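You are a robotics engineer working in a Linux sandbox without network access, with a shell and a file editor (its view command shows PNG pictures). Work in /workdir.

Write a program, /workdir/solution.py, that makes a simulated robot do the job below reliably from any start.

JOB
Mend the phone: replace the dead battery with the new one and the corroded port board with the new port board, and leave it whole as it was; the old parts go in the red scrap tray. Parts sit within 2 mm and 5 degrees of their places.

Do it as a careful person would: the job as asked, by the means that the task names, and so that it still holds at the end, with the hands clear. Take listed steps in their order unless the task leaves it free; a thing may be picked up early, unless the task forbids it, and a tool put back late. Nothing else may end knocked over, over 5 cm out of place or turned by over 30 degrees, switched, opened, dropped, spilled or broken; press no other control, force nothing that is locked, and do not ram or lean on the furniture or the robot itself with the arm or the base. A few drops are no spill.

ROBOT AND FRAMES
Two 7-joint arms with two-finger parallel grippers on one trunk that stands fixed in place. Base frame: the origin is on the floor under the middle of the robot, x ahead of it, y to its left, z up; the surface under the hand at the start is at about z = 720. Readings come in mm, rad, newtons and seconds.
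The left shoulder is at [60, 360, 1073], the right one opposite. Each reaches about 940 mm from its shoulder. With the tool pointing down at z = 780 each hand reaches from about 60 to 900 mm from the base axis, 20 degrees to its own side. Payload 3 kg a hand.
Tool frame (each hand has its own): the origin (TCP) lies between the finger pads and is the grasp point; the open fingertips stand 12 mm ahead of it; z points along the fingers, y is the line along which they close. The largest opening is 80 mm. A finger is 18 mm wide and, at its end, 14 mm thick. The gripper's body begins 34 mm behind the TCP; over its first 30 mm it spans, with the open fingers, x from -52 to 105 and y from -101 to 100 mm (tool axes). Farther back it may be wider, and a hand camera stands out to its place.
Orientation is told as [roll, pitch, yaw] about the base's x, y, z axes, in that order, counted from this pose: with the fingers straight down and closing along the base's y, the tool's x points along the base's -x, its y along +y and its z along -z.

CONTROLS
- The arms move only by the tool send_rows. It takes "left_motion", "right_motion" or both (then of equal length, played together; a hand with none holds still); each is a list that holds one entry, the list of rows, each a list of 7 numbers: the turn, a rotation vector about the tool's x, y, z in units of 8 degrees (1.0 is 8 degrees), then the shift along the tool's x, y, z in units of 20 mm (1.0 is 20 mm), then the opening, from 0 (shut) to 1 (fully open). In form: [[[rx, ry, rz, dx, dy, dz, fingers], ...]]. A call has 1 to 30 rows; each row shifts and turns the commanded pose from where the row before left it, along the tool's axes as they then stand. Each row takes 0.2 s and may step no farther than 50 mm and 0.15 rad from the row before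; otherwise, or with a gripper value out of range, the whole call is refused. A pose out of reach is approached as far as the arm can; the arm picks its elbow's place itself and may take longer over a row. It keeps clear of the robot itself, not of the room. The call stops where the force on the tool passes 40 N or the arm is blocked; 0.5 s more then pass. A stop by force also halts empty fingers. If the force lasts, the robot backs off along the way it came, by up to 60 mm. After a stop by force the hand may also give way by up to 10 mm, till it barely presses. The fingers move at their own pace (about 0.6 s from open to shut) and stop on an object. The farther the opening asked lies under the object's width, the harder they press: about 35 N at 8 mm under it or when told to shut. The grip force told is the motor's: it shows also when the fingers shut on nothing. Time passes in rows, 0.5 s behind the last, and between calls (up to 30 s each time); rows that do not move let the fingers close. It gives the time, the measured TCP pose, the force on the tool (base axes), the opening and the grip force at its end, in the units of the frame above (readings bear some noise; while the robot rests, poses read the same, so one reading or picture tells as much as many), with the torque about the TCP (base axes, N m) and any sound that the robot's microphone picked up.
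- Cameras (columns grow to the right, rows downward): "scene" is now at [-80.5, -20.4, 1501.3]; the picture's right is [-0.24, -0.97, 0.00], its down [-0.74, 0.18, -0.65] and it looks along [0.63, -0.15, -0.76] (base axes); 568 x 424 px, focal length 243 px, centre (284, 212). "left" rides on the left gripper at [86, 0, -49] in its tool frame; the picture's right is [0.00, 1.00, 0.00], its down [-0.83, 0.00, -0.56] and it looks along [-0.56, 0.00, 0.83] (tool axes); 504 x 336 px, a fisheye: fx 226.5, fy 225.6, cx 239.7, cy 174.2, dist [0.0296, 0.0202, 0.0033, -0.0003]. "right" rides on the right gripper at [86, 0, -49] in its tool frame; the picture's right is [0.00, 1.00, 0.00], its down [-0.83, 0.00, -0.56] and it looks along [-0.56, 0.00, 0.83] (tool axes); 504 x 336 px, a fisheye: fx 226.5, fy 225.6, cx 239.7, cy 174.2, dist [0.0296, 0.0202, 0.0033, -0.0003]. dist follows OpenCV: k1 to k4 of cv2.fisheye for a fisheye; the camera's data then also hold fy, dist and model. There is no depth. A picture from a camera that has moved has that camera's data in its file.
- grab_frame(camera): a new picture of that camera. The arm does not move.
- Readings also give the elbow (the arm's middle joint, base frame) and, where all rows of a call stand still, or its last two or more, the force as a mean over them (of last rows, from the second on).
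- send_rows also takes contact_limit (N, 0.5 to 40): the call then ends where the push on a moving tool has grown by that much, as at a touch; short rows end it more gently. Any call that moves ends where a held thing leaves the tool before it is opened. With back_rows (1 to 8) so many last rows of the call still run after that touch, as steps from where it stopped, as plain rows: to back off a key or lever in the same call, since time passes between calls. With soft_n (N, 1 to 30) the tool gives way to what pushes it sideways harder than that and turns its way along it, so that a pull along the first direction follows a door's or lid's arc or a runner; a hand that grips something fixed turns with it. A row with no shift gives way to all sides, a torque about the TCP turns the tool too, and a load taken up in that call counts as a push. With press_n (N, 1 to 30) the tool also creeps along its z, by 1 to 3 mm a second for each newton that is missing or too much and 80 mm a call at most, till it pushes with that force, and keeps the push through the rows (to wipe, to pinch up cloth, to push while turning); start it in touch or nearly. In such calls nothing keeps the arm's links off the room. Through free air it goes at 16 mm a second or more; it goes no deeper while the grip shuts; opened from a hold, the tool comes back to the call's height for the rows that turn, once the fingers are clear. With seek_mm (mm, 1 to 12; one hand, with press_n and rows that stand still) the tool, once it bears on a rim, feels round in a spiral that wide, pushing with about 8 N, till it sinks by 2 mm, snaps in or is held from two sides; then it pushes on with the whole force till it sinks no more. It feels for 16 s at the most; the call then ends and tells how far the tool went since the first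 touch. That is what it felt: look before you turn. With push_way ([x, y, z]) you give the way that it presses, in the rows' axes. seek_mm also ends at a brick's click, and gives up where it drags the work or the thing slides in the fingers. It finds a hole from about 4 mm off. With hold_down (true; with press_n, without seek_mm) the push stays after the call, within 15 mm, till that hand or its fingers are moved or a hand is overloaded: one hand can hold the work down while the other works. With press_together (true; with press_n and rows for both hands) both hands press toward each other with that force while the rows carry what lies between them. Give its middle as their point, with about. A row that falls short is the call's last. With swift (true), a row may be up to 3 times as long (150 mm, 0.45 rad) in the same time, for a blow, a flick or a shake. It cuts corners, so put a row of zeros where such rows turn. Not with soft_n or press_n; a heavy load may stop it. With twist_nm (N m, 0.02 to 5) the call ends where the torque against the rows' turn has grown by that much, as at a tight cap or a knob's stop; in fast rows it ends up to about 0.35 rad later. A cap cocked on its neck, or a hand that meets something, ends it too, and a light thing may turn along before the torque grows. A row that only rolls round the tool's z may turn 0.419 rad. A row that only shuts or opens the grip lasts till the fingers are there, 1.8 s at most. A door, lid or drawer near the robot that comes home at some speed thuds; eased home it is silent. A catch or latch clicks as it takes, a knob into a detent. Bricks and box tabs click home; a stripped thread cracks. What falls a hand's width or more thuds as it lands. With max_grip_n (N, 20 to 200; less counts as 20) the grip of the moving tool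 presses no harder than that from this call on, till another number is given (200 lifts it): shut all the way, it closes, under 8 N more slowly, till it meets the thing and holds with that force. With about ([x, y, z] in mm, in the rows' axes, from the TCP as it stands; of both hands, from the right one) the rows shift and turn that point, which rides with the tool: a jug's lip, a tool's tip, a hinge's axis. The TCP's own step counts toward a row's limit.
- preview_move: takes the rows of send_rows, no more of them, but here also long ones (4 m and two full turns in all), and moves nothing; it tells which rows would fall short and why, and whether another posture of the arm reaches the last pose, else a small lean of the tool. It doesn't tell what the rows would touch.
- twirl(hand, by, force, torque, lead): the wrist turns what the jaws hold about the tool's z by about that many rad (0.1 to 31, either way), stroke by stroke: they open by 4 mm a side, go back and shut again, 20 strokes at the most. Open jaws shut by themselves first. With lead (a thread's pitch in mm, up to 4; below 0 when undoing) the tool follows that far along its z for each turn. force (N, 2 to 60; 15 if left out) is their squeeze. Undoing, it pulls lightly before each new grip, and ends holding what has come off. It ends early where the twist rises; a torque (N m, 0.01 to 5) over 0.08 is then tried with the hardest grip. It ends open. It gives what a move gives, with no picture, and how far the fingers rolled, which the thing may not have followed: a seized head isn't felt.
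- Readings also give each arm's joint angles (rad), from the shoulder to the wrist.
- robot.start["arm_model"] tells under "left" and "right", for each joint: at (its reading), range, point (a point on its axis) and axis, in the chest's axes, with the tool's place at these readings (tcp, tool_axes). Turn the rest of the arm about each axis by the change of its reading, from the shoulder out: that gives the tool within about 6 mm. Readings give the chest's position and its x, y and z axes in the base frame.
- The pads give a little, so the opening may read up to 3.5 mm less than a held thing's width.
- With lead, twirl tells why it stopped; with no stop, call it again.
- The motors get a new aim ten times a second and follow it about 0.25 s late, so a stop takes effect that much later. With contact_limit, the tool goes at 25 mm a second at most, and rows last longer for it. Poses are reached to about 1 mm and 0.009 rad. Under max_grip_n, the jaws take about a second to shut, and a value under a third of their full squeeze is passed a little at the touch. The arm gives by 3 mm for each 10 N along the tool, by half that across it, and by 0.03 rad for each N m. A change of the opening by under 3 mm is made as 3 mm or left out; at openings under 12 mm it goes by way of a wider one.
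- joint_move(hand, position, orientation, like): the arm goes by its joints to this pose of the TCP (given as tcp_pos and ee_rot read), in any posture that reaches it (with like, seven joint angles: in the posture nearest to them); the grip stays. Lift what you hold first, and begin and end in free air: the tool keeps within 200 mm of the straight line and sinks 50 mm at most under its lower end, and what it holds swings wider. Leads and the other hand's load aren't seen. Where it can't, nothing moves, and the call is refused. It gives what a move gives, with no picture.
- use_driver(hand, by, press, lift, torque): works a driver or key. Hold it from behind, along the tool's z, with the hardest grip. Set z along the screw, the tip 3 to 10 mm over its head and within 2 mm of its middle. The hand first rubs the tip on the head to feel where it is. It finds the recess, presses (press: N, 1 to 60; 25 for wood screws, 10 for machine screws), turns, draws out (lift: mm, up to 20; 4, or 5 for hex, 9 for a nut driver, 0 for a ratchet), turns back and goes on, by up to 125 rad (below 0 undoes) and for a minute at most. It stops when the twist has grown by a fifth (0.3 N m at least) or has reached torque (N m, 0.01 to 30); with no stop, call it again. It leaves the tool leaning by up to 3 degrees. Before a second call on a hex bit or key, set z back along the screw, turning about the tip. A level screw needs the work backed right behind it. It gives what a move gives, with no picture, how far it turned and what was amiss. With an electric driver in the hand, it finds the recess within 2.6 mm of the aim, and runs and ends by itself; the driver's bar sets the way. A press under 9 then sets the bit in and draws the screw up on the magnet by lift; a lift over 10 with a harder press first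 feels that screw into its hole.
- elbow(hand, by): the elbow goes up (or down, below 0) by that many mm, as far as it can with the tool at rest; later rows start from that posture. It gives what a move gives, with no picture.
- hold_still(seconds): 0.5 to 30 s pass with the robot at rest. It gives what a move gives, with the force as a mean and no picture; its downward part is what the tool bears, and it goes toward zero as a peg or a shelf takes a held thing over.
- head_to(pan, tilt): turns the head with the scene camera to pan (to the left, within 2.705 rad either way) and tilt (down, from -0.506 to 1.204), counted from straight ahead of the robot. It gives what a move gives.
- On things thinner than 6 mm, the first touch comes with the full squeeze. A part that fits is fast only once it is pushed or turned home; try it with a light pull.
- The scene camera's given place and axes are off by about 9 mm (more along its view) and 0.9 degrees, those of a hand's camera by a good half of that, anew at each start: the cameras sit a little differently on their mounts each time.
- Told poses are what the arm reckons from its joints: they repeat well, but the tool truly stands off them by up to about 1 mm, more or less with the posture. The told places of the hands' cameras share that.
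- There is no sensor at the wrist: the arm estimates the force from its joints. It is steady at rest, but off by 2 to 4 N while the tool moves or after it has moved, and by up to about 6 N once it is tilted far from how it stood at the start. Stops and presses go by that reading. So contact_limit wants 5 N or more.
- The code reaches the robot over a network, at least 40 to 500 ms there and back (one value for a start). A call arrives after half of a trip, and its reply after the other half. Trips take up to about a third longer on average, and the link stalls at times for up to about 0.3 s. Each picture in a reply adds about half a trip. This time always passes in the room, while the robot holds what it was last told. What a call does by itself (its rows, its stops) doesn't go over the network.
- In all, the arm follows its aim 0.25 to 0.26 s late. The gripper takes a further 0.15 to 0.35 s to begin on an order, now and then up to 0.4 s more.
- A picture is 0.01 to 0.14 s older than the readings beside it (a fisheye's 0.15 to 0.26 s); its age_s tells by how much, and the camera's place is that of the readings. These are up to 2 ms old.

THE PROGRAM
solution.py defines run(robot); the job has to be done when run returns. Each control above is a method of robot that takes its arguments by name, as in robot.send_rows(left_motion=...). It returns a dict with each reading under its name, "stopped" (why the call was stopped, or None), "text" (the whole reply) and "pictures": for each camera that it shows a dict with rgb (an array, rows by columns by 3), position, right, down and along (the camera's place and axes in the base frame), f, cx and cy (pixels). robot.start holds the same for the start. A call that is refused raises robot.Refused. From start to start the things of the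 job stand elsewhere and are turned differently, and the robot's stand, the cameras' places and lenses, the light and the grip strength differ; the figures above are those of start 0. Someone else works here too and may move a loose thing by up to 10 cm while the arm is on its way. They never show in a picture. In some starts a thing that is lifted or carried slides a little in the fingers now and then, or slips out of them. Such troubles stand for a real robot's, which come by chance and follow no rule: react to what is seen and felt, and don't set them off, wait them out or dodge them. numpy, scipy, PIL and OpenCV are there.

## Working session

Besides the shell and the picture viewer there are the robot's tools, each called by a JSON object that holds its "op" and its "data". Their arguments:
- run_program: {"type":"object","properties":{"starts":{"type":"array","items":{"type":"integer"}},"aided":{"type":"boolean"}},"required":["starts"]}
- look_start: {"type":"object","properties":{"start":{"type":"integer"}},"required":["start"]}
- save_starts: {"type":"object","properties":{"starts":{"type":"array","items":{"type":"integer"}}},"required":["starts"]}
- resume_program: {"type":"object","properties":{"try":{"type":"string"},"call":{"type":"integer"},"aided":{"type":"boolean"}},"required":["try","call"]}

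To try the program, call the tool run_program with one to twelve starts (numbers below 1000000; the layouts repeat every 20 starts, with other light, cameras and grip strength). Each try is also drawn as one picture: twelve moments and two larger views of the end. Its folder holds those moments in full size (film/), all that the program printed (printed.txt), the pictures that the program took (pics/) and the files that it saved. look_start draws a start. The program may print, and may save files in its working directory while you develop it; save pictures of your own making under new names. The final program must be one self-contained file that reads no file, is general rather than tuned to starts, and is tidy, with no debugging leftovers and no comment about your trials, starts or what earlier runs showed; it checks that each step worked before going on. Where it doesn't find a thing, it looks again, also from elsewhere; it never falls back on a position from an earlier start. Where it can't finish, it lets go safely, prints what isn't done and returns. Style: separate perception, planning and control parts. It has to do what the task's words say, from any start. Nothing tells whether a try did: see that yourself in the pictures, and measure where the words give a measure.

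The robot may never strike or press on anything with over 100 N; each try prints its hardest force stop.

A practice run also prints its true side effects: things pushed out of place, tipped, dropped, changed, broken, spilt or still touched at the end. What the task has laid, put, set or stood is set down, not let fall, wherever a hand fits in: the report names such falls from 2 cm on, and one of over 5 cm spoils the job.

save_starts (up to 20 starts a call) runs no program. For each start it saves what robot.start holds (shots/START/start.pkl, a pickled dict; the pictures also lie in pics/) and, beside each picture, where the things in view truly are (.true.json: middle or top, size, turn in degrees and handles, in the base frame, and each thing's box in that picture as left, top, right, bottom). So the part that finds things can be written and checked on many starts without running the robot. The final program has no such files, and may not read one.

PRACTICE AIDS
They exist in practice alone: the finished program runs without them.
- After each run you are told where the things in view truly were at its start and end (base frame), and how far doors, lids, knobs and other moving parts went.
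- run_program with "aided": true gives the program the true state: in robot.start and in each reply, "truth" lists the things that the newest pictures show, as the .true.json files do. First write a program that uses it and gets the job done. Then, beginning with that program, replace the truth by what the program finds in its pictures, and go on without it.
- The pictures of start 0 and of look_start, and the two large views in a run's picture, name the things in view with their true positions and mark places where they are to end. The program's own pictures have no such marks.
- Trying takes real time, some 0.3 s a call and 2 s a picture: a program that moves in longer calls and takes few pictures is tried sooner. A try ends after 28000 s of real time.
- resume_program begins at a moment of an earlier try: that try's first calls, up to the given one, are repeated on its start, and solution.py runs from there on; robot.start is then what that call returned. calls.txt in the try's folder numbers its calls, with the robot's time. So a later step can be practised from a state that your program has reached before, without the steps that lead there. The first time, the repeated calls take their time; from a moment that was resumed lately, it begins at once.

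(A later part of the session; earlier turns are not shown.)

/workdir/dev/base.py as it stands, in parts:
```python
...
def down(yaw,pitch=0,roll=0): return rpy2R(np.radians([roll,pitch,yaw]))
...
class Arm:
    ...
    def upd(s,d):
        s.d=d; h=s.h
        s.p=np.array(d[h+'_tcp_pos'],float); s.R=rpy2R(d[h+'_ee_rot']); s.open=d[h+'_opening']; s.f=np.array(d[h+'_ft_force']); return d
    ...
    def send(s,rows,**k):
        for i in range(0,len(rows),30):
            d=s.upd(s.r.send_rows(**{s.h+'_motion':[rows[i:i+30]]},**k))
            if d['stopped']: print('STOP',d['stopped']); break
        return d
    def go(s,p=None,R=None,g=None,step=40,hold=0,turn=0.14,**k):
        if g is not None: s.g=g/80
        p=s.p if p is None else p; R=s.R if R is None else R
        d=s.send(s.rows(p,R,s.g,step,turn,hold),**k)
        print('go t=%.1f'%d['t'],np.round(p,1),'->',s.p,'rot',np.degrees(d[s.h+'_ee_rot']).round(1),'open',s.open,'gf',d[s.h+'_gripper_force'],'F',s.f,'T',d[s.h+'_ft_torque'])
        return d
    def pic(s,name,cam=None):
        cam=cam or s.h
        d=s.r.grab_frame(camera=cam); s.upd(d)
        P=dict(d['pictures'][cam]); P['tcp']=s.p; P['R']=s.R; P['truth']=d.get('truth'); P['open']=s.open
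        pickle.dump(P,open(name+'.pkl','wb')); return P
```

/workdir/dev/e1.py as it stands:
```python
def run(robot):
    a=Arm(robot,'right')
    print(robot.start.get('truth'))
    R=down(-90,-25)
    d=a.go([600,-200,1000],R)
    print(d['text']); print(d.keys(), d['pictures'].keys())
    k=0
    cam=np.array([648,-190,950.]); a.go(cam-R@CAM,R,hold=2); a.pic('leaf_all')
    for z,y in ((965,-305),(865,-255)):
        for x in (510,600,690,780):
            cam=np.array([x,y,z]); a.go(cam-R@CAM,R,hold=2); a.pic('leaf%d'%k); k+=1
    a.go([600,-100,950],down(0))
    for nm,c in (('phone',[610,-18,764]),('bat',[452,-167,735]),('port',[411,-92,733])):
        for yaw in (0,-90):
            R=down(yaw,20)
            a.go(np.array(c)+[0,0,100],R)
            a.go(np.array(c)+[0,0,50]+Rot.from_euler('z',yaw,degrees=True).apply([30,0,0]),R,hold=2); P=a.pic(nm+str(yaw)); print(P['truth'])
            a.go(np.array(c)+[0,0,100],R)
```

{"op": "run_program", "data": {"starts": [0], "aided": true}}

```text
start 0: the program crashed; ended at 5 s after 3 calls; force stops 0; side effects: none; picture: runs/003_start0/film.png
truly, at the start (base frame, mm): new port board middle [411.0, -92.0, 732.0], turned -160.0 degrees; new battery middle [452.0, -167.0, 732.0], turned -145.0 degrees; back cover middle [610.0, -18.0, 759.0], turned -180.0 degrees; red scrap tray top [805.0, -143.0, 724.0], turned -180.0 degrees; new parts mat middle [435.0, -136.0, 725.0], turned -151.0 degrees; leaflet middle [648.0, -401.0, 853.0], turned -180.0 degrees; clamped phone middle [610.0, -27.0, 740.0], turned -180.0 degrees
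truly, at the end (base frame, mm): new port board middle [411.0, -92.0, 732.0], turned -160.0 degrees; new battery middle [452.0, -167.0, 732.0], turned -145.0 degrees; back cover middle [610.0, -18.0, 759.0], turned -180.0 degrees; red scrap tray top [805.0, -143.0, 724.0], turned -180.0 degrees; leaflet middle [648.0, -401.0, 853.0], turned -180.0 degrees; red scrap tray middle [805.0, -143.0, 734.0], turned -180.0 degrees; new parts mat middle [435.0, -136.0, 725.0], turned -151.0 degrees; clamped phone middle [610.0, -27.0, 740.0], turned -180.0 degrees
oot_top_z': [720.0, 985.0]}, {'name': 'clamped phone', 'centre': [610.0, -27.0, 740.0], 'size': [120.0, 188.0, 40.0], 'yaw': -180.0, 'tilt': 0, 'foot_top_z': [720.0, 760.0]}]
go t=3.5 [ 600 -200 1000] -> [ 599.7 -200.  1000.7] rot [  0.1 -24.9 -90. ] open 80.0 gf 0.2 F [ 0.6  1.2 -0.9] T [0.06, 0.12, -0.09]
t: 3.5
left_tcp_pos: [506.3, 156.5, 1020.6]
left_ee_rot: [0.002, 0.0, 0.0]
left_ft_force: [0.5, 0.2, 0.7]
left_ft_torque: [-0.16, -0.02, 0.02]
left_opening: 80.0
left_gripper_force: 0.0
left_joint angles: [0.339, -0.108, 0.089, 2.335, 0.01, 0.916, 0.419]
left_elbow: [101.9, 336.9, 1396.1]
right_tcp_pos: [599.7, -200.0, 1000.7]
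right_ee_rot: [0.002, -0.434, -1.571]
right_ft_force: [0.6, 1.2, -0.9]
right_ft_torque: [0.06, 0.12, -0.09]
right_opening: 80.0
right_gripper_force: 0.2
right_joint angles: [1.075, 0.274, -0.716, 1.984, -0.253, 1.119, 2.065]
right_elbow: [177.0, -258.0, 1360.1]
right joints allow a turn about the tool's z of: [0.0, -5.76]
chest position: [-0.1, -0.2, 1072.8]
chest axes: [[1.0, 0.0, 0.0], [0.0, 1.0, 0.0001], [0.0, -0.0001, 1.0]]
head pan, tilt: [-0.239, 0.86]
dict_keys(['stopped', 'text', 't', 'left_tcp_pos', 'left_ee_rot', 'left_ft_force', 'left_ft_torque', 'left_opening', 'left_gripper_force', 'left_joint angles', 'left_elbow', 'right_tcp_pos', 'right_ee_rot', 'right_ft_force', 'right_ft_torque', 'right_opening', 'right_gripper_force', 'right_joint angles', 'right_elbow', "right joints allow a turn about the tool's z of", 'chest position', 'chest axes', 'head pan, tilt', 'truth', 'pictures']) dict_keys([])
go t=5.1 [ 648.  -288.7  941.9] -> [ 648.2 -288.8  941.4] rot [  0.  -25.  -89.9] open 80.0 gf 0.0 F [ 0.6  0.6 -0.1] T [0.04, 0.08, 0.12]
Traceback (most recent call last):
  File "solution.py", line 46, in run
    cam=np.array([648,-190,950.]); a.go(cam-R@CAM,R,hold=2); a.pic('leaf_all')
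                                                             ~~~~~^^^^^^^^^^^^
  File "solution.py", line 36, in pic
    d=s.r.grab_frame(camera=cam); s.upd(d)
                                  ~~~~~^^^
  File "solution.py", line 13, in upd
    s.p=np.array(d[h+'_tcp_pos'],float); s.R=rpy2R(d[h+'_ee_rot']); s.open=d[h+'_opening']; s.f=np.array(d[h+'_ft_force']); return d
                 ~^^^^^^^^^^^^^^
KeyError: 'right_tcp_pos'
```

```bash
cd /workdir; sed -i 's/d=s.r.grab_frame(camera=cam); s.upd(d)/d=s.r.grab_frame(camera=cam)/' dev/base.py; sed -i "s/print(robot.start.get('truth'))//; s/print(d\['text'\]);//; s/; print(P\['truth'\])//; s/^     print(d.keys/    print(d.keys/" dev/e1.py; cat dev/base.py dev/e1.py > solution.py; python3 -m py_compile solution.py
```

```text
(no output)
```

{"op": "run_program", "data": {"starts": [0], "aided": true}}

```text
start 0: the program ran to its end; ended at 60 s after 44 calls; force stops 0; side effects: none; picture: runs/004_start0/film.png
truly, at the start (base frame, mm): new port board middle [411.0, -92.0, 732.0], turned -160.0 degrees; new battery middle [452.0, -167.0, 732.0], turned -145.0 degrees; back cover middle [610.0, -18.0, 759.0], turned -180.0 degrees; red scrap tray top [805.0, -143.0, 724.0], turned -180.0 degrees; new parts mat middle [435.0, -136.0, 725.0], turned -151.0 degrees; leaflet middle [648.0, -401.0, 853.0], turned -180.0 degrees; clamped phone middle [610.0, -27.0, 740.0], turned -180.0 degrees
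truly, at the end (base frame, mm): new port board middle [411.0, -92.0, 732.0], turned -160.0 degrees; new battery middle [452.0, -167.0, 732.0], turned -145.0 degrees; back cover middle [610.0, -18.0, 759.0], turned -180.0 degrees; red scrap tray top [805.0, -143.0, 724.0], turned -180.0 degrees; new parts mat middle [435.0, -136.0, 725.0], turned -151.0 degrees; clamped phone middle [610.0, -27.0, 740.0], turned -180.0 degrees; leaflet middle [648.0, -401.0, 853.0], turned -180.0 degrees; red scrap tray middle [805.0, -143.0, 734.0], turned -180.0 degrees
.1 F [-0.4  0.9  0. ] T [0.12, -0.03, -0.03]
go t=25.0 [ 600 -100  950] -> [ 598.5 -100.3  949.1] rot [ 0.  -0.2  0.4] open 80.0 gf 0.0 F [ 0.6  0.2 -1.2] T [0.1, 0.07, -0.05]
go t=27.0 [610 -18 864] -> [610.6 -19.  864.9] rot [ 0.1 20.  -0.1] open 80.0 gf 0.0 F [ 0.1  0.3 -0.3] T [0.2, 0.01, -0.07]
go t=29.2 [640. -18. 814.] -> [640.2 -18.  813.1] rot [-0.3 19.9 -0.2] open 80.0 gf 0.0 F [ 0.2  0.3 -0.2] T [0.11, 0.0, -0.08]
go t=30.6 [610 -18 864] -> [609.8 -17.6 864.8] rot [ 0.1 20.  -0.2] open 80.0 gf 0.0 F [0.2 1.  0. ] T [0.09, 0.08, -0.02]
go t=33.7 [610 -18 864] -> [610.  -18.4 862.8] rot [  0.   19.9 -89.8] open 80.0 gf 0.1 F [2.  0.3 0.5] T [0.07, -0.05, 0.13]
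go t=35.1 [610. -48. 814.] -> [610.1 -47.8 813.7] rot [ -0.1  19.9 -90.1] open 80.0 gf 0.0 F [0.2 0.2 1.1] T [0.08, -0.04, 0.07]
go t=36.4 [610 -18 864] -> [609.5 -17.6 864.7] rot [ -0.1  19.8 -90.1] open 80.0 gf 0.1 F [ 0.9  0.8 -0.3] T [0.08, 0.08, 0.11]
go t=39.4 [ 452 -167  835] -> [ 452.7 -167.7  833.9] rot [ 0.5 19.6  0.7] open 80.0 gf 0.0 F [ 1.9  0.7 -0.2] T [0.24, 0.17, -0.1]
go t=40.9 [ 482. -167.  785.] -> [ 482.4 -167.2  784.4] rot [ 0.1 20.1 -0.1] open 80.0 gf 0.0 F [-0.4  0.5  1.3] T [0.07, 0.0, 0.05]
go t=42.1 [ 452 -167  835] -> [ 451.4 -167.   835.2] rot [-0.3 19.9 -0.3] open 80.0 gf 0.1 F [ 1.1  0.3 -0.2] T [0.23, 0.13, -0.04]
go t=45.2 [ 452 -167  835] -> [ 451.1 -167.4  835.6] rot [  0.   20.  -90.1] open 80.0 gf 0.0 F [0.6 0.4 0.5] T [-0.11, 0.01, 0.04]
go t=46.6 [ 452. -197.  785.] -> [ 452.4 -197.   784.8] rot [  0.   20.  -89.8] open 80.0 gf 0.1 F [0.9 0.6 0.2] T [-0.06, 0.18, 0.13]
go t=47.9 [ 452 -167  835] -> [ 452.3 -166.8  835.2] rot [  0.   19.9 -89.9] open 80.0 gf 0.0 F [ 1.  -0.1 -1.8] T [0.13, 0.03, 0.05]
go t=50.9 [411 -92 833] -> [411.  -92.  833.1] rot [ 0.1 20.2  0.2] open 80.0 gf 0.0 F [1.6 2.  0.1] T [-0.08, 0.31, -0.02]
go t=52.4 [441. -92. 783.] -> [441.3 -91.9 783. ] rot [ 0.2 20.2  0. ] open 80.0 gf 0.1 F [0.5 1.  0.4] T [0.06, 0.17, 0.01]
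go t=53.6 [411 -92 833] -> [410.3 -92.3 832.5] rot [ 0.  19.8 -0.2] open 80.0 gf 0.0 F [ 0.9  1.2 -1.9] T [0.09, 0.19, 0.02]
go t=56.7 [411 -92 833] -> [410.9 -91.8 832.8] rot [ -0.1  20.  -90.2] open 80.0 gf 0.1 F [ 1.1 -0.6  0.5] T [0.03, 0.03, 0.08]
go t=58.1 [ 411. -122.  783.] -> [ 412.  -121.3  783.5] rot [ -0.1  20.  -90. ] open 80.0 gf 0.0 F [ 0.9  0.9 -0.1] T [-0.08, 0.11, 0.1]
go t=59.5 [411 -92 833] -> [410.4 -92.7 832.7] rot [  0.3  19.8 -89.9] open 80.0 gf 0.2 F [ 0.9  0.  -1.1] T [0.12, 0.11, -0.03]
```

```bash
cd /workdir; ls runs/004_start0 runs/004_start0/*/; cat > dev/vis.py <<'E'
import numpy as np, cv2, pickle
from PIL import Image
def load(p): return pickle.load(open(p,'rb'))
def project(P,X):
    X=np.asarray(X,float)-P['position']
    x=X@P['right'];y=X@P['down'];z=X@P['along']
    if P.get('model')=='fisheye':
        r=np.hypot(x,y)+1e-12; th=np.arctan2(r,z); k=P['dist']; t2=th*th
        td=th*(1+t2*(k[0]+t2*(k[1]+t2*(k[2]+t2*k[3]))))
        return np.stack([P['cx']+P['f']*td*x/r,P['cy']+P['fy']*td*y/r],-1)
    return np.stack([P['cx']+P['f']*x/z,P['cy']+P['f']*y/z],-1)
def ray(P,uv):
    uv=np.asarray(uv,float)
    x=(uv[...,0]-P['cx'])/P['f'];y=(uv[...,1]-P['cy'])/P.get('fy',P['f'])
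    if P.get('model')=='fisheye':
        td=np.hypot(x,y)+1e-12; th=td.copy(); k=P['dist']
        for i in range(20):
            t2=th*th; th=td/(1+t2*(k[0]+t2*(k[1]+t2*(k[2]+t2*k[3]))))
        v=np.stack([np.sin(th)*x/td,np.sin(th)*y/td,np.cos(th)],-1)
    else:
        v=np.stack([x,y,np.ones_like(x)],-1); v/=np.linalg.norm(v,axis=-1,keepdims=True)
    return v@np.array([P['right'],P['down'],P['along']])
def onplane(P,uv,z):
    r=ray(P,uv); return P['position']+r*((z-P['position'][2])/r[...,2])[...,None]
def warp(P,o,ex,ey,w,h,s):
    u,v=np.meshgrid((np.arange(int(w*s))+.5)/s-w/2,(np.arange(int(h*s))+.5)/s-h/2)
    X=np.array(o,float)+u[...,None]*np.array(ex,float)+v[...,None]*np.array(ey,float)
    uv=project(P,X).astype(np.float32)
    return cv2.remap(P['rgb'],uv[...,0],uv[...,1],cv2.INTER_CUBIC)
def save(a,n): Image.fromarray(np.ascontiguousarray(a)).save('/workdir/my/'+n+'.png')
def big(a,s=2): return cv2.resize(a,None,fx=s,fy=s,interpolation=cv2.INTER_CUBIC)
def grid(ims,c):
    ims=list(ims)
    while len(ims)%c: ims.append(np.zeros_like(ims[0]))
    return np.vstack([np.hstack(ims[i:i+c]) for i in range(0,len(ims),c)])
E
cd dev; python3 -c "
from vis import *
import glob
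D=glob.glob('../runs/004_start0/**/leaf_all.pkl',recursive=True)[0][:-12]
save(big(load(D+'leaf_all.pkl')['rgb'][::-1,::-1],3),'a')
save(grid([load(D+'leaf%d.pkl'%i)['rgb'][::-1,::-1] for i in (3,2,1,0,7,6,5,4)],4),'b')
"
```

```text
runs/004_start0:
bat-90.pkl
bat0.pkl
calls.txt
film
film.png
leaf0.pkl
leaf1.pkl
leaf2.pkl
leaf3.pkl
leaf4.pkl
leaf5.pkl
leaf6.pkl
leaf7.pkl
leaf_all.pkl
phone-90.pkl
phone0.pkl
pics
port-90.pkl
port0.pkl
printed.txt
solution.py

runs/004_start0/film/:
00_0s.png
01_5s.png
02_11s.png
03_18s.png
04_25s.png
05_31s.png
06_36s.png
07_42s.png
08_48s.png
09_54s.png
10_59s.png
11_60s.png

runs/004_start0/pics/:
000_left.json
000_left.png
000_right.json
000_right.png
000_scene.json
000_scene.png
004_right.json
004_right.png
006_right.json
006_right.png
008_right.json
008_right.png
011_right.json
011_right.png
013_right.json
013_right.png
015_right.json
015_right.png
018_right.json
018_right.png
020_right.json
020_right.png
022_right.json
022_right.png
027_right.json
027_right.png
032_right.json
032_right.png
037_right.json
037_right.png
042_right.json
042_right.png
047_right.json
047_right.png
052_right.json
052_right.png
```

View /workdir/my/a.png

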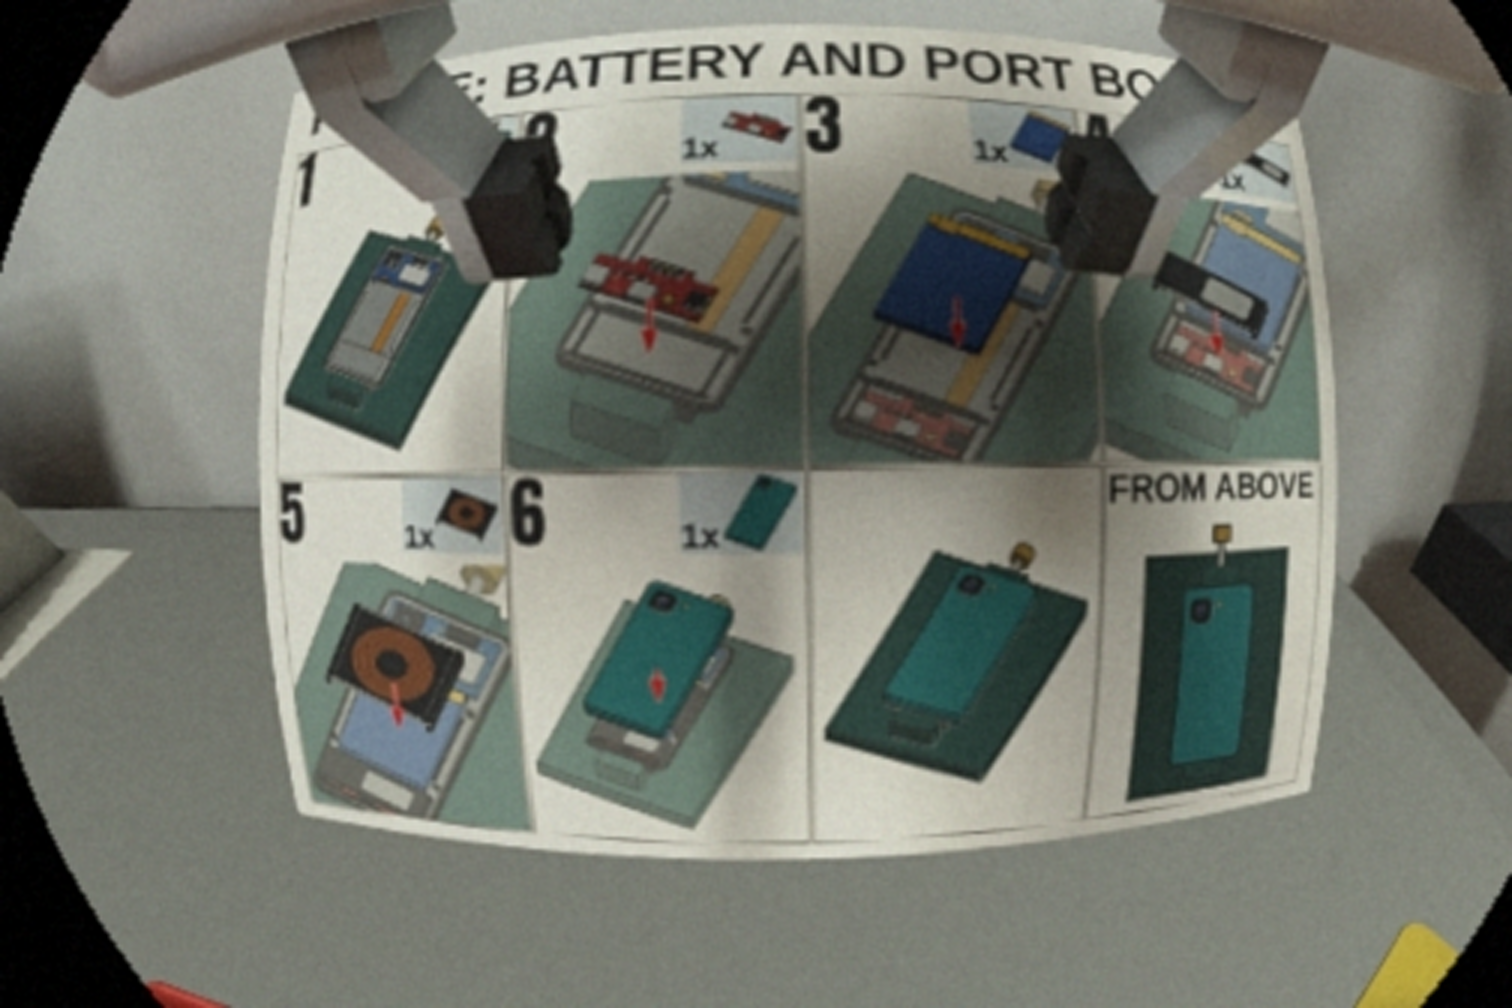

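View /workdir/my/b.png

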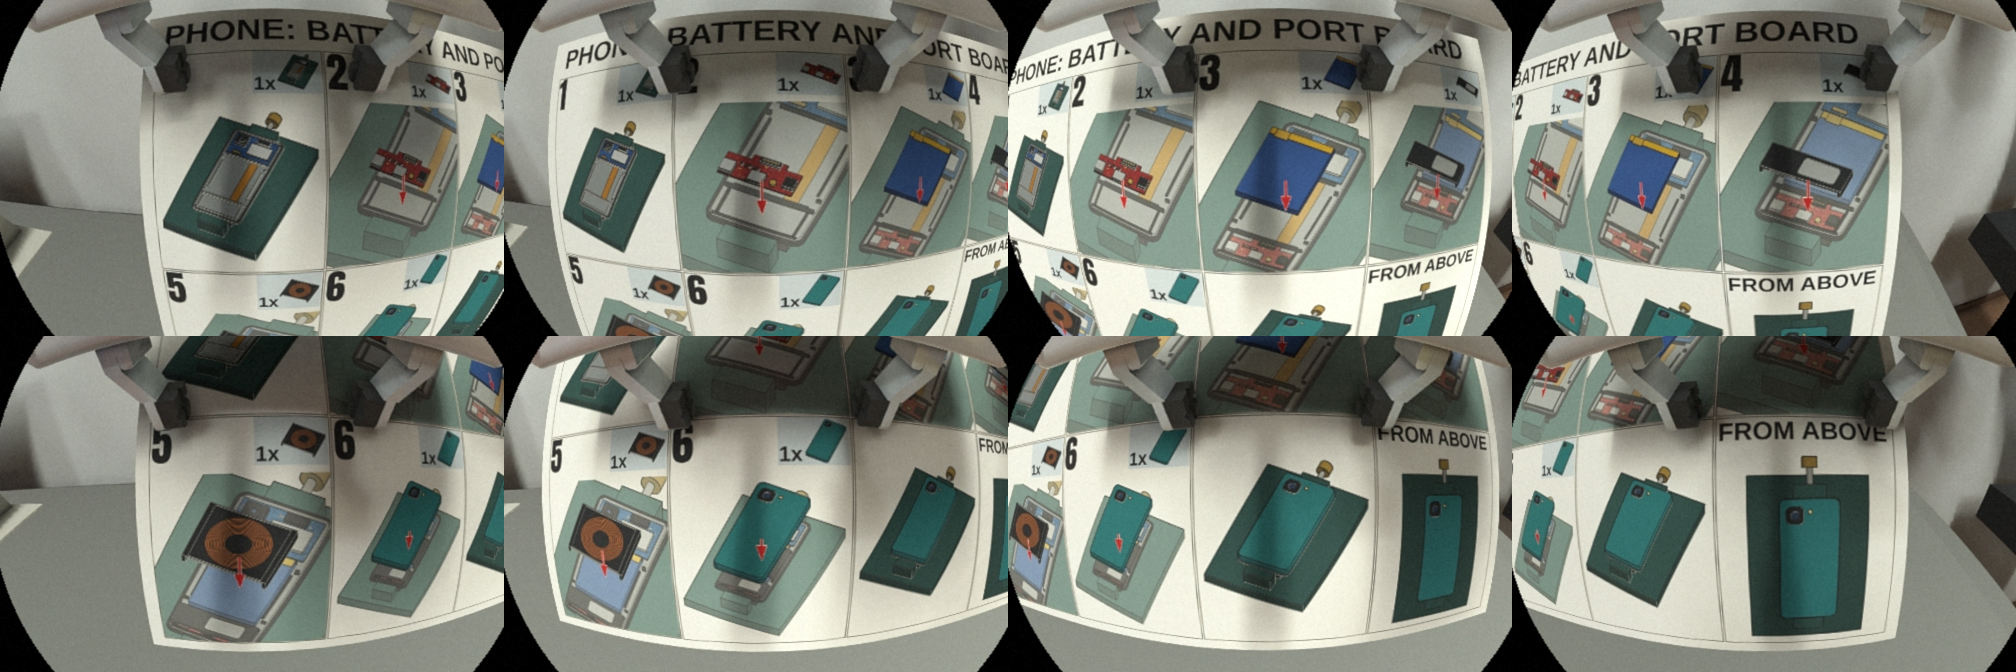

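```bash
cd /workdir/dev; python3 -c "
from vis import *
D='../runs/004_start0/'
save(grid([big(load(D+n+y+'.pkl')['rgb'][20:320,90:400],2) for y in ('0','-90') for n in ('phone','bat','port')],3),'a')
"; head -20 ../runs/004_start0/calls.txt
```

```text
1 3.5 s send_rows
2 5.1 s send_rows
3 5.3 s grab_frame
4 7.6 s send_rows
5 7.8 s grab_frame
6 9.5 s send_rows
7 9.6 s grab_frame
8 11.3 s send_rows
9 11.5 s grab_frame
10 13.2 s send_rows
11 13.3 s grab_frame
12 16.1 s send_rows
13 16.2 s grab_frame
14 17.9 s send_rows
15 18.1 s grab_frame
16 19.8 s send_rows
17 19.9 s grab_frame
18 21.7 s send_rows
19 21.8 s grab_frame
20 25.0 s send_rows
```

View /workdir/my/a.png

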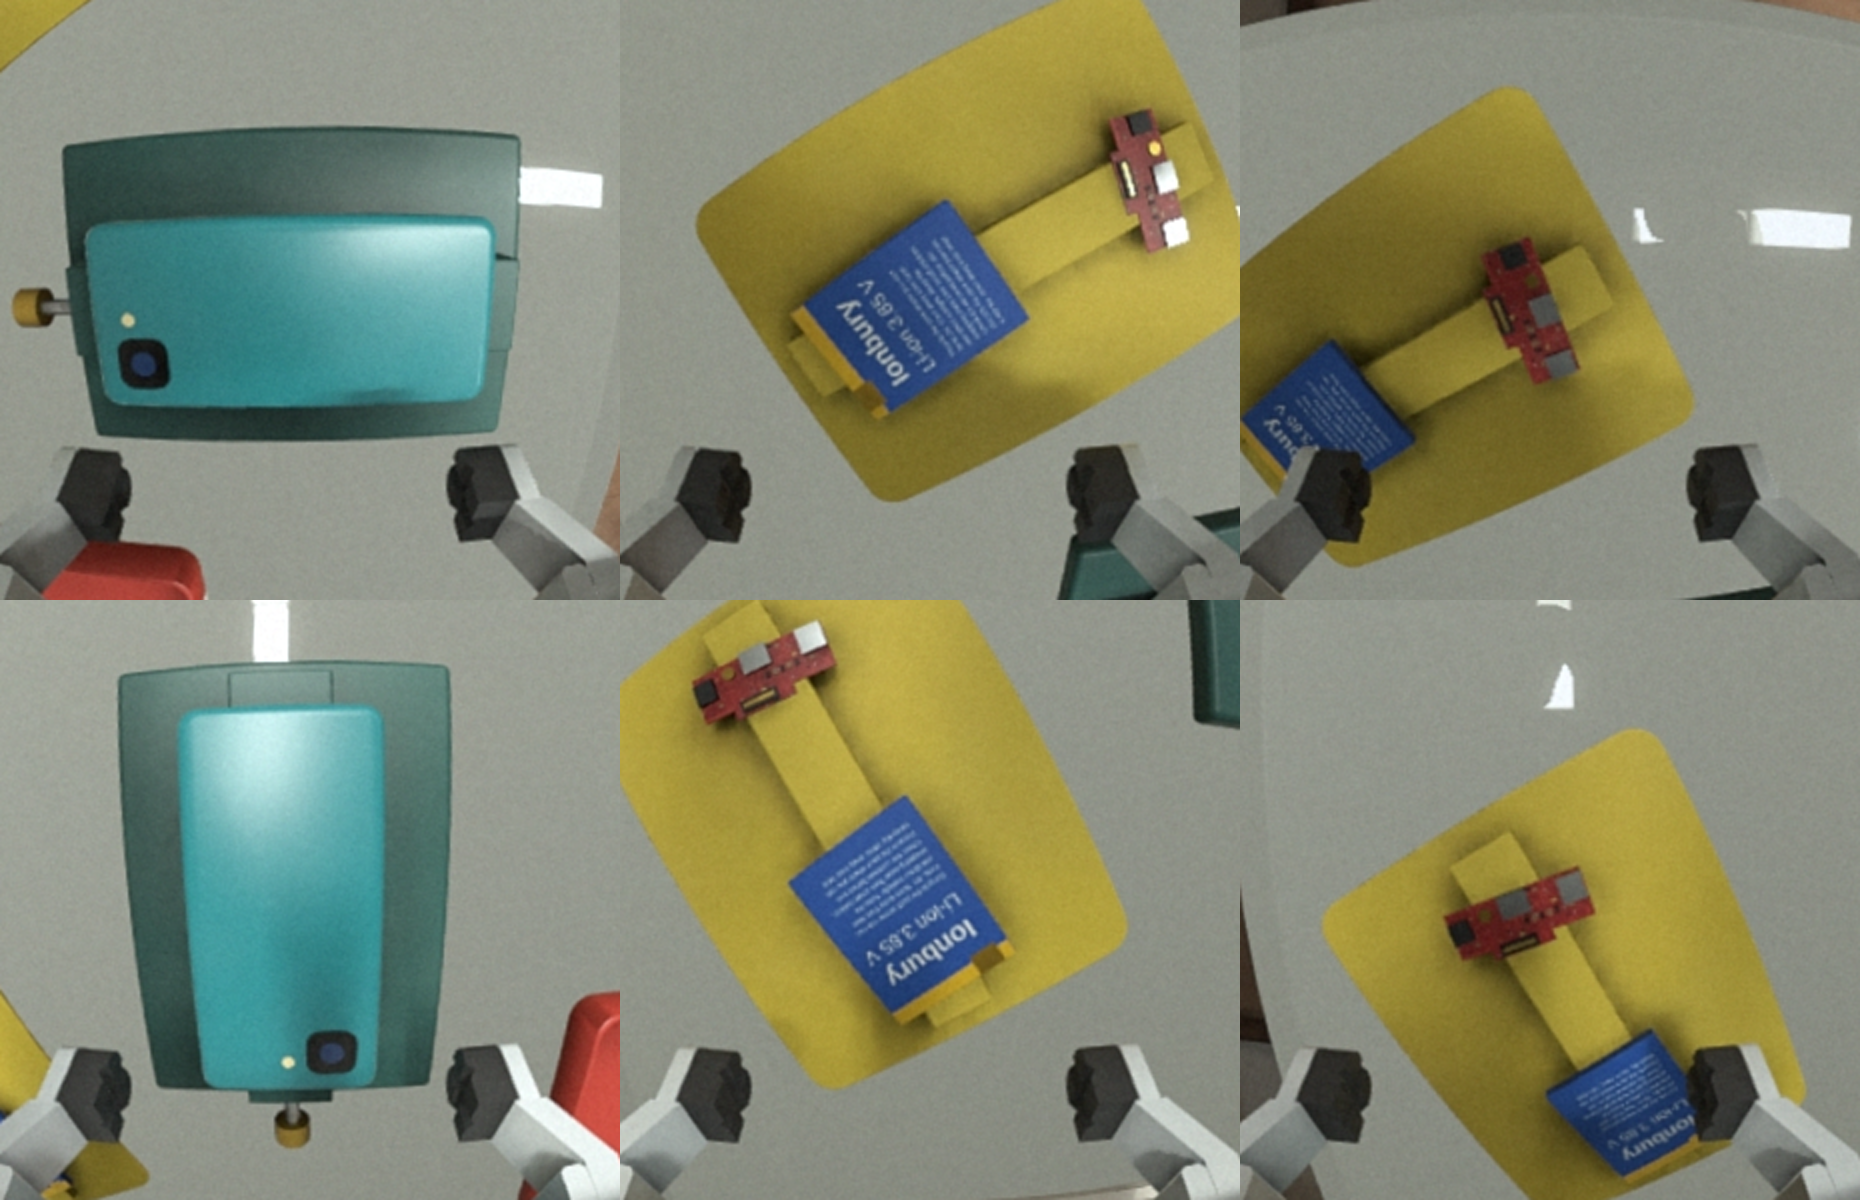

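```bash
cd /workdir/dev; python3 -c "
from vis import *
D='../runs/004_start0/'
ims=[]
for i in (0,1,2,3,4,5):
    P=load(D+'leaf%d.pkl'%(3-i if i<4 else 11-i))
    a=P['rgb'][::-1,::-1]
    cx=[240,260,285,300,235,275][i]; cy=[185,185,185,185,215,215][i]
    ims.append(big(a[cy-80:cy+80,cx-80:cx+80],4))
save(grid(ims,3),'a')
"
```

```text
(no output)
```

View /workdir/my/a.png

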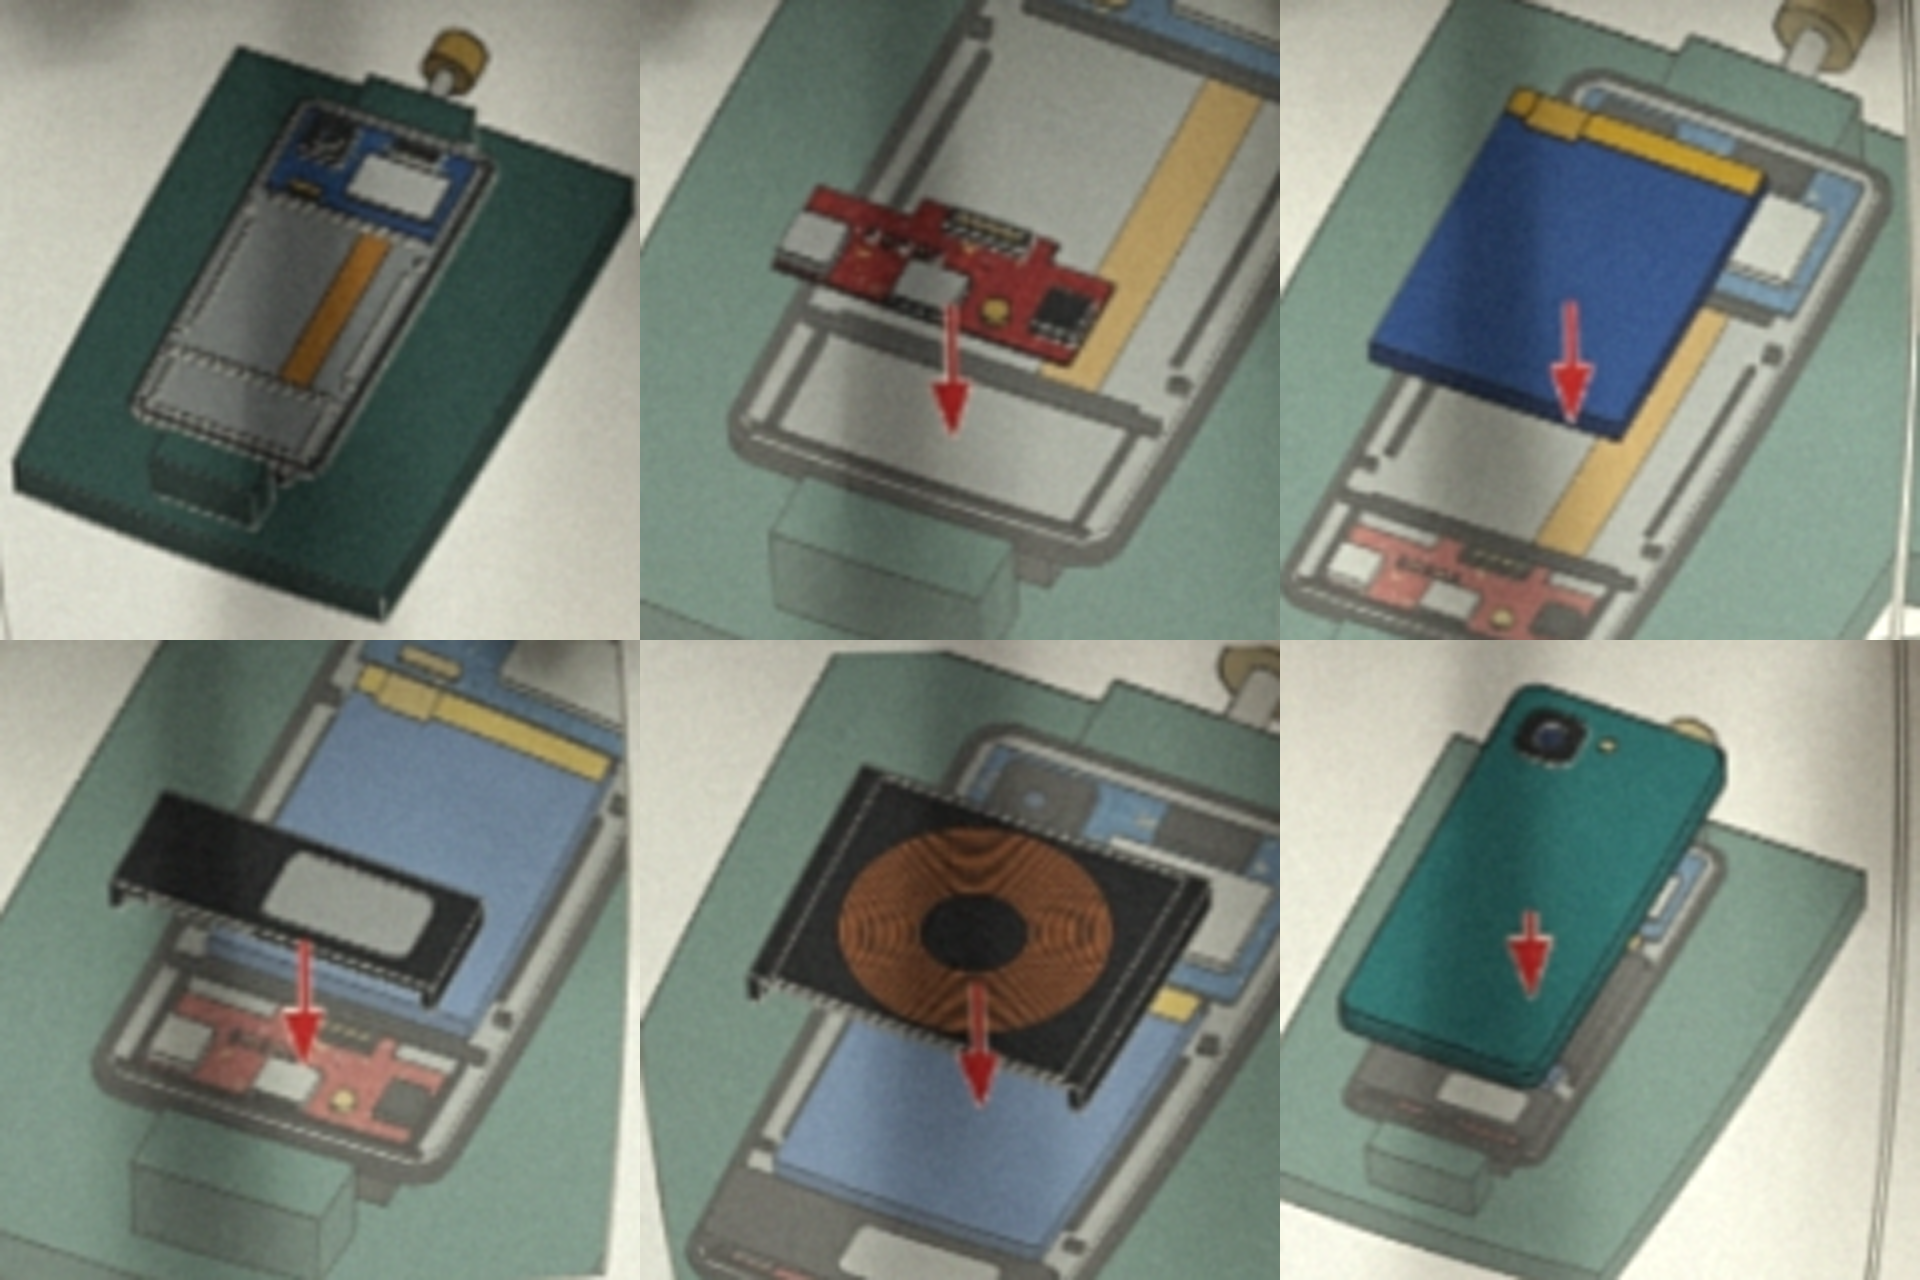

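View /workdir/runs/004_start0/film.png

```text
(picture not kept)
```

```bash
cd /workdir; cat > dev/e2.py <<'E'
def run(robot):
    a=Arm(robot,'right'); b=Arm(robot,'left')
    R=down(90)
    b.go([506,300,1020])
    a.go([500,-100,950],R)
    a.go([480,10,760],R,hold=3)
    for i in range(3): a.go([480,10,760],R,hold=1)
    print('zero rows')
    for i in range(3): a.go(hold=1)
    print('small steps')
    for i in range(5): a.send([[0,0,0,0.015,0,0,1]]); print(a.p)
    for g in (80,66,58,50,44,20,0):
        a.go([480,10,750],R,g=g,hold=5)
        d=a.go([480,10,720],step=1,contact_limit=5)
        d=a.upd(robot.hold_still(seconds=0.5)); print(a.p,a.f)
        a.go([480,10,750],R)
    # side views
    Rl=down(-90,-45)
    a.go([480,10,790],R,g=80,hold=3)
    b.go([480,200,850],Rl)
    b.go([480,75,745],Rl,hold=2); 
    for g in (80,60,44,0):
        a.go(g=g,hold=6); b.pic('fing%d'%g); a.pic('own%d'%g)
    a.go([480,-100,950],R,g=80)
    b.go([480,150,800],Rl)
    b.go([610,150,800],Rl)
    b.go([610,100,750],Rl,hold=2); b.pic('end')
E
cat dev/base.py dev/e2.py > solution.py
```

```text
(no output)
```

{"op": "run_program", "data": {"starts": [0], "aided": true}}

```text
start 0: the program ran to its end; ended at 103 s after 62 calls; force stops 1, the hardest at 40 N; side effects: none; picture: runs/005_start0/film.png
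truly, at the start (base frame, mm): new port board middle [411.0, -92.0, 732.0], turned -160.0 degrees; new battery middle [452.0, -167.0, 732.0], turned -145.0 degrees; back cover middle [610.0, -18.0, 759.0], turned -180.0 degrees; red scrap tray top [805.0, -143.0, 724.0], turned -180.0 degrees; new parts mat middle [435.0, -136.0, 725.0], turned -151.0 degrees; leaflet middle [648.0, -401.0, 853.0], turned -180.0 degrees; clamped phone middle [610.0, -27.0, 740.0], turned -180.0 degrees
truly, at the end (base frame, mm): new port board middle [411.0, -92.0, 732.0], turned -160.0 degrees; new battery middle [452.0, -167.0, 732.0], turned -145.0 degrees; back cover middle [610.0, -18.0, 759.0], turned -180.0 degrees; red scrap tray top [805.0, -143.0, 724.0], turned -180.0 degrees; clamped phone middle [610.0, -27.0, 740.0], turned -180.0 degrees; new parts mat middle [435.0, -136.0, 725.0], turned -151.0 degrees; red scrap tray middle [805.0, -143.0, 734.0], turned -180.0 degrees; leaflet middle [648.0, -401.0, 853.0], turned -180.0 degrees; camera bezel middle [1010.0, 67.0, 731.0], turned -168.0 degrees; camera module middle [1009.0, 2.0, 734.0], turned 15.0 degrees; dual sim holder middle [1008.0, -57.0, 731.0], turned -3.0 degrees
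.   0.  90.2] open 20.0 gf 0.0 F [ 1.   0.5 -1.6] T [-0.04, 0.14, 0.04]
STOP stopped in row 20 (right hand): the force on the tool changed by as much as was asked; the commanded pose now lies on the row's line, as far along as the tool got
go t=68.0 [480  10 720] -> [480.2  10.4 732.2] rot [ 0.   0.  90.2] open 20.0 gf 0.1 F [1.1 0.5 1.8] T [0.06, 0.26, 0.06]
[480.2  10.4 732.2] [1.3 0.7 1.7]
go t=70.0 [480  10 750] -> [479.6   9.1 749.3] rot [ 0.1  0.  90.1] open 20.0 gf 0.1 F [0.3 1.1 0.7] T [-0.11, 0.1, 0.06]
go t=71.9 [480  10 750] -> [480.2  10.1 750.6] rot [ 0.1  0.  90.2] open 0.0 gf 27.3 F [0.6 0.8 0.9] T [0.03, 0.04, -0.08]
STOP stopped in row 21 (right hand): the force on the tool passed its limit at 40 N (the readings are from after the stop); the commanded pose is now the measured one
go t=76.6 [480  10 720] -> [480.5  10.7 732. ] rot [ 0.   0.  90.2] open 10.0 gf 0.1 F [0.9 0.5 1.9] T [-0.01, 0.21, 0.12]
[480.5  10.7 732. ] [1.1 0.7 1.1]
go t=78.6 [480  10 750] -> [479.6   9.  749.4] rot [ 0.1  0.  90.1] open 0.0 gf 0.2 F [ 0.8 -0.1 -0.6] T [0.22, 0.16, 0.0]
go t=80.2 [480  10 790] -> [480.3  10.8 790.5] rot [-0.2 -0.2 89.8] open 80.0 gf 0.0 F [1.2 0.5 0.5] T [0.11, 0.03, 0.01]
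go t=83.5 [480 200 850] -> [480.3 200.9 849.9] rot [  0.2 -44.9 -90.2] open 80.0 gf 0.0 F [-3.4  2.7 -0.2] T [0.04, -0.53, 0.38]
go t=85.6 [480  75 745] -> [480.2  75.1 745.4] rot [  0.  -44.9 -89.9] open 80.0 gf 0.1 F [-2.7  1.2  0.1] T [0.12, -0.54, 0.37]
go t=87.9 [480.3  10.8 790.5] -> [480.3  11.  790.6] rot [-0.2 -0.2 89.8] open 80.0 gf 0.1 F [0.4 1.  0.2] T [-0.01, 0.05, 0.09]
go t=90.9 [480.3  11.  790.6] -> [480.3  11.  790.5] rot [-0.2 -0.2 89.8] open 60.0 gf 0.0 F [0.5 1.1 0.2] T [-0.02, 0.06, 0.12]
go t=93.8 [480.3  11.  790.5] -> [480.3  11.  790.5] rot [-0.2 -0.2 89.8] open 44.0 gf 0.1 F [0.5 1.1 0.1] T [-0.02, 0.06, 0.09]
go t=96.7 [480.3  11.  790.5] -> [480.3  11.  790.5] rot [-0.2 -0.2 89.8] open 0.0 gf 27.1 F [0.6 1.2 0.1] T [-0.04, 0.09, 0.1]
go t=98.8 [ 480 -100  950] -> [481.  -99.9 950.5] rot [ 0.1 -0.1 89.9] open 80.0 gf 0.0 F [ 0.4  0.  -1.3] T [0.1, 0.05, 0.14]
go t=100.1 [480 150 800] -> [479.5 149.5 799.2] rot [  0.  -44.9 -89.9] open 80.0 gf 0.0 F [-3.   1.2 -0.1] T [0.34, -0.66, 0.39]
go t=101.5 [610 150 800] -> [610.1 149.8 800.2] rot [ -0.3 -44.8 -89.9] open 80.0 gf 0.1 F [-3.5  0.5  0.1] T [0.28, -0.47, 0.32]
go t=103.0 [610 100 750] -> [610.4 100.  750.1] rot [  0.  -45.3 -90. ] open 80.0 gf 0.0 F [-3.5  2.6  0.1] T [0.18, -0.55, 0.44]
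```

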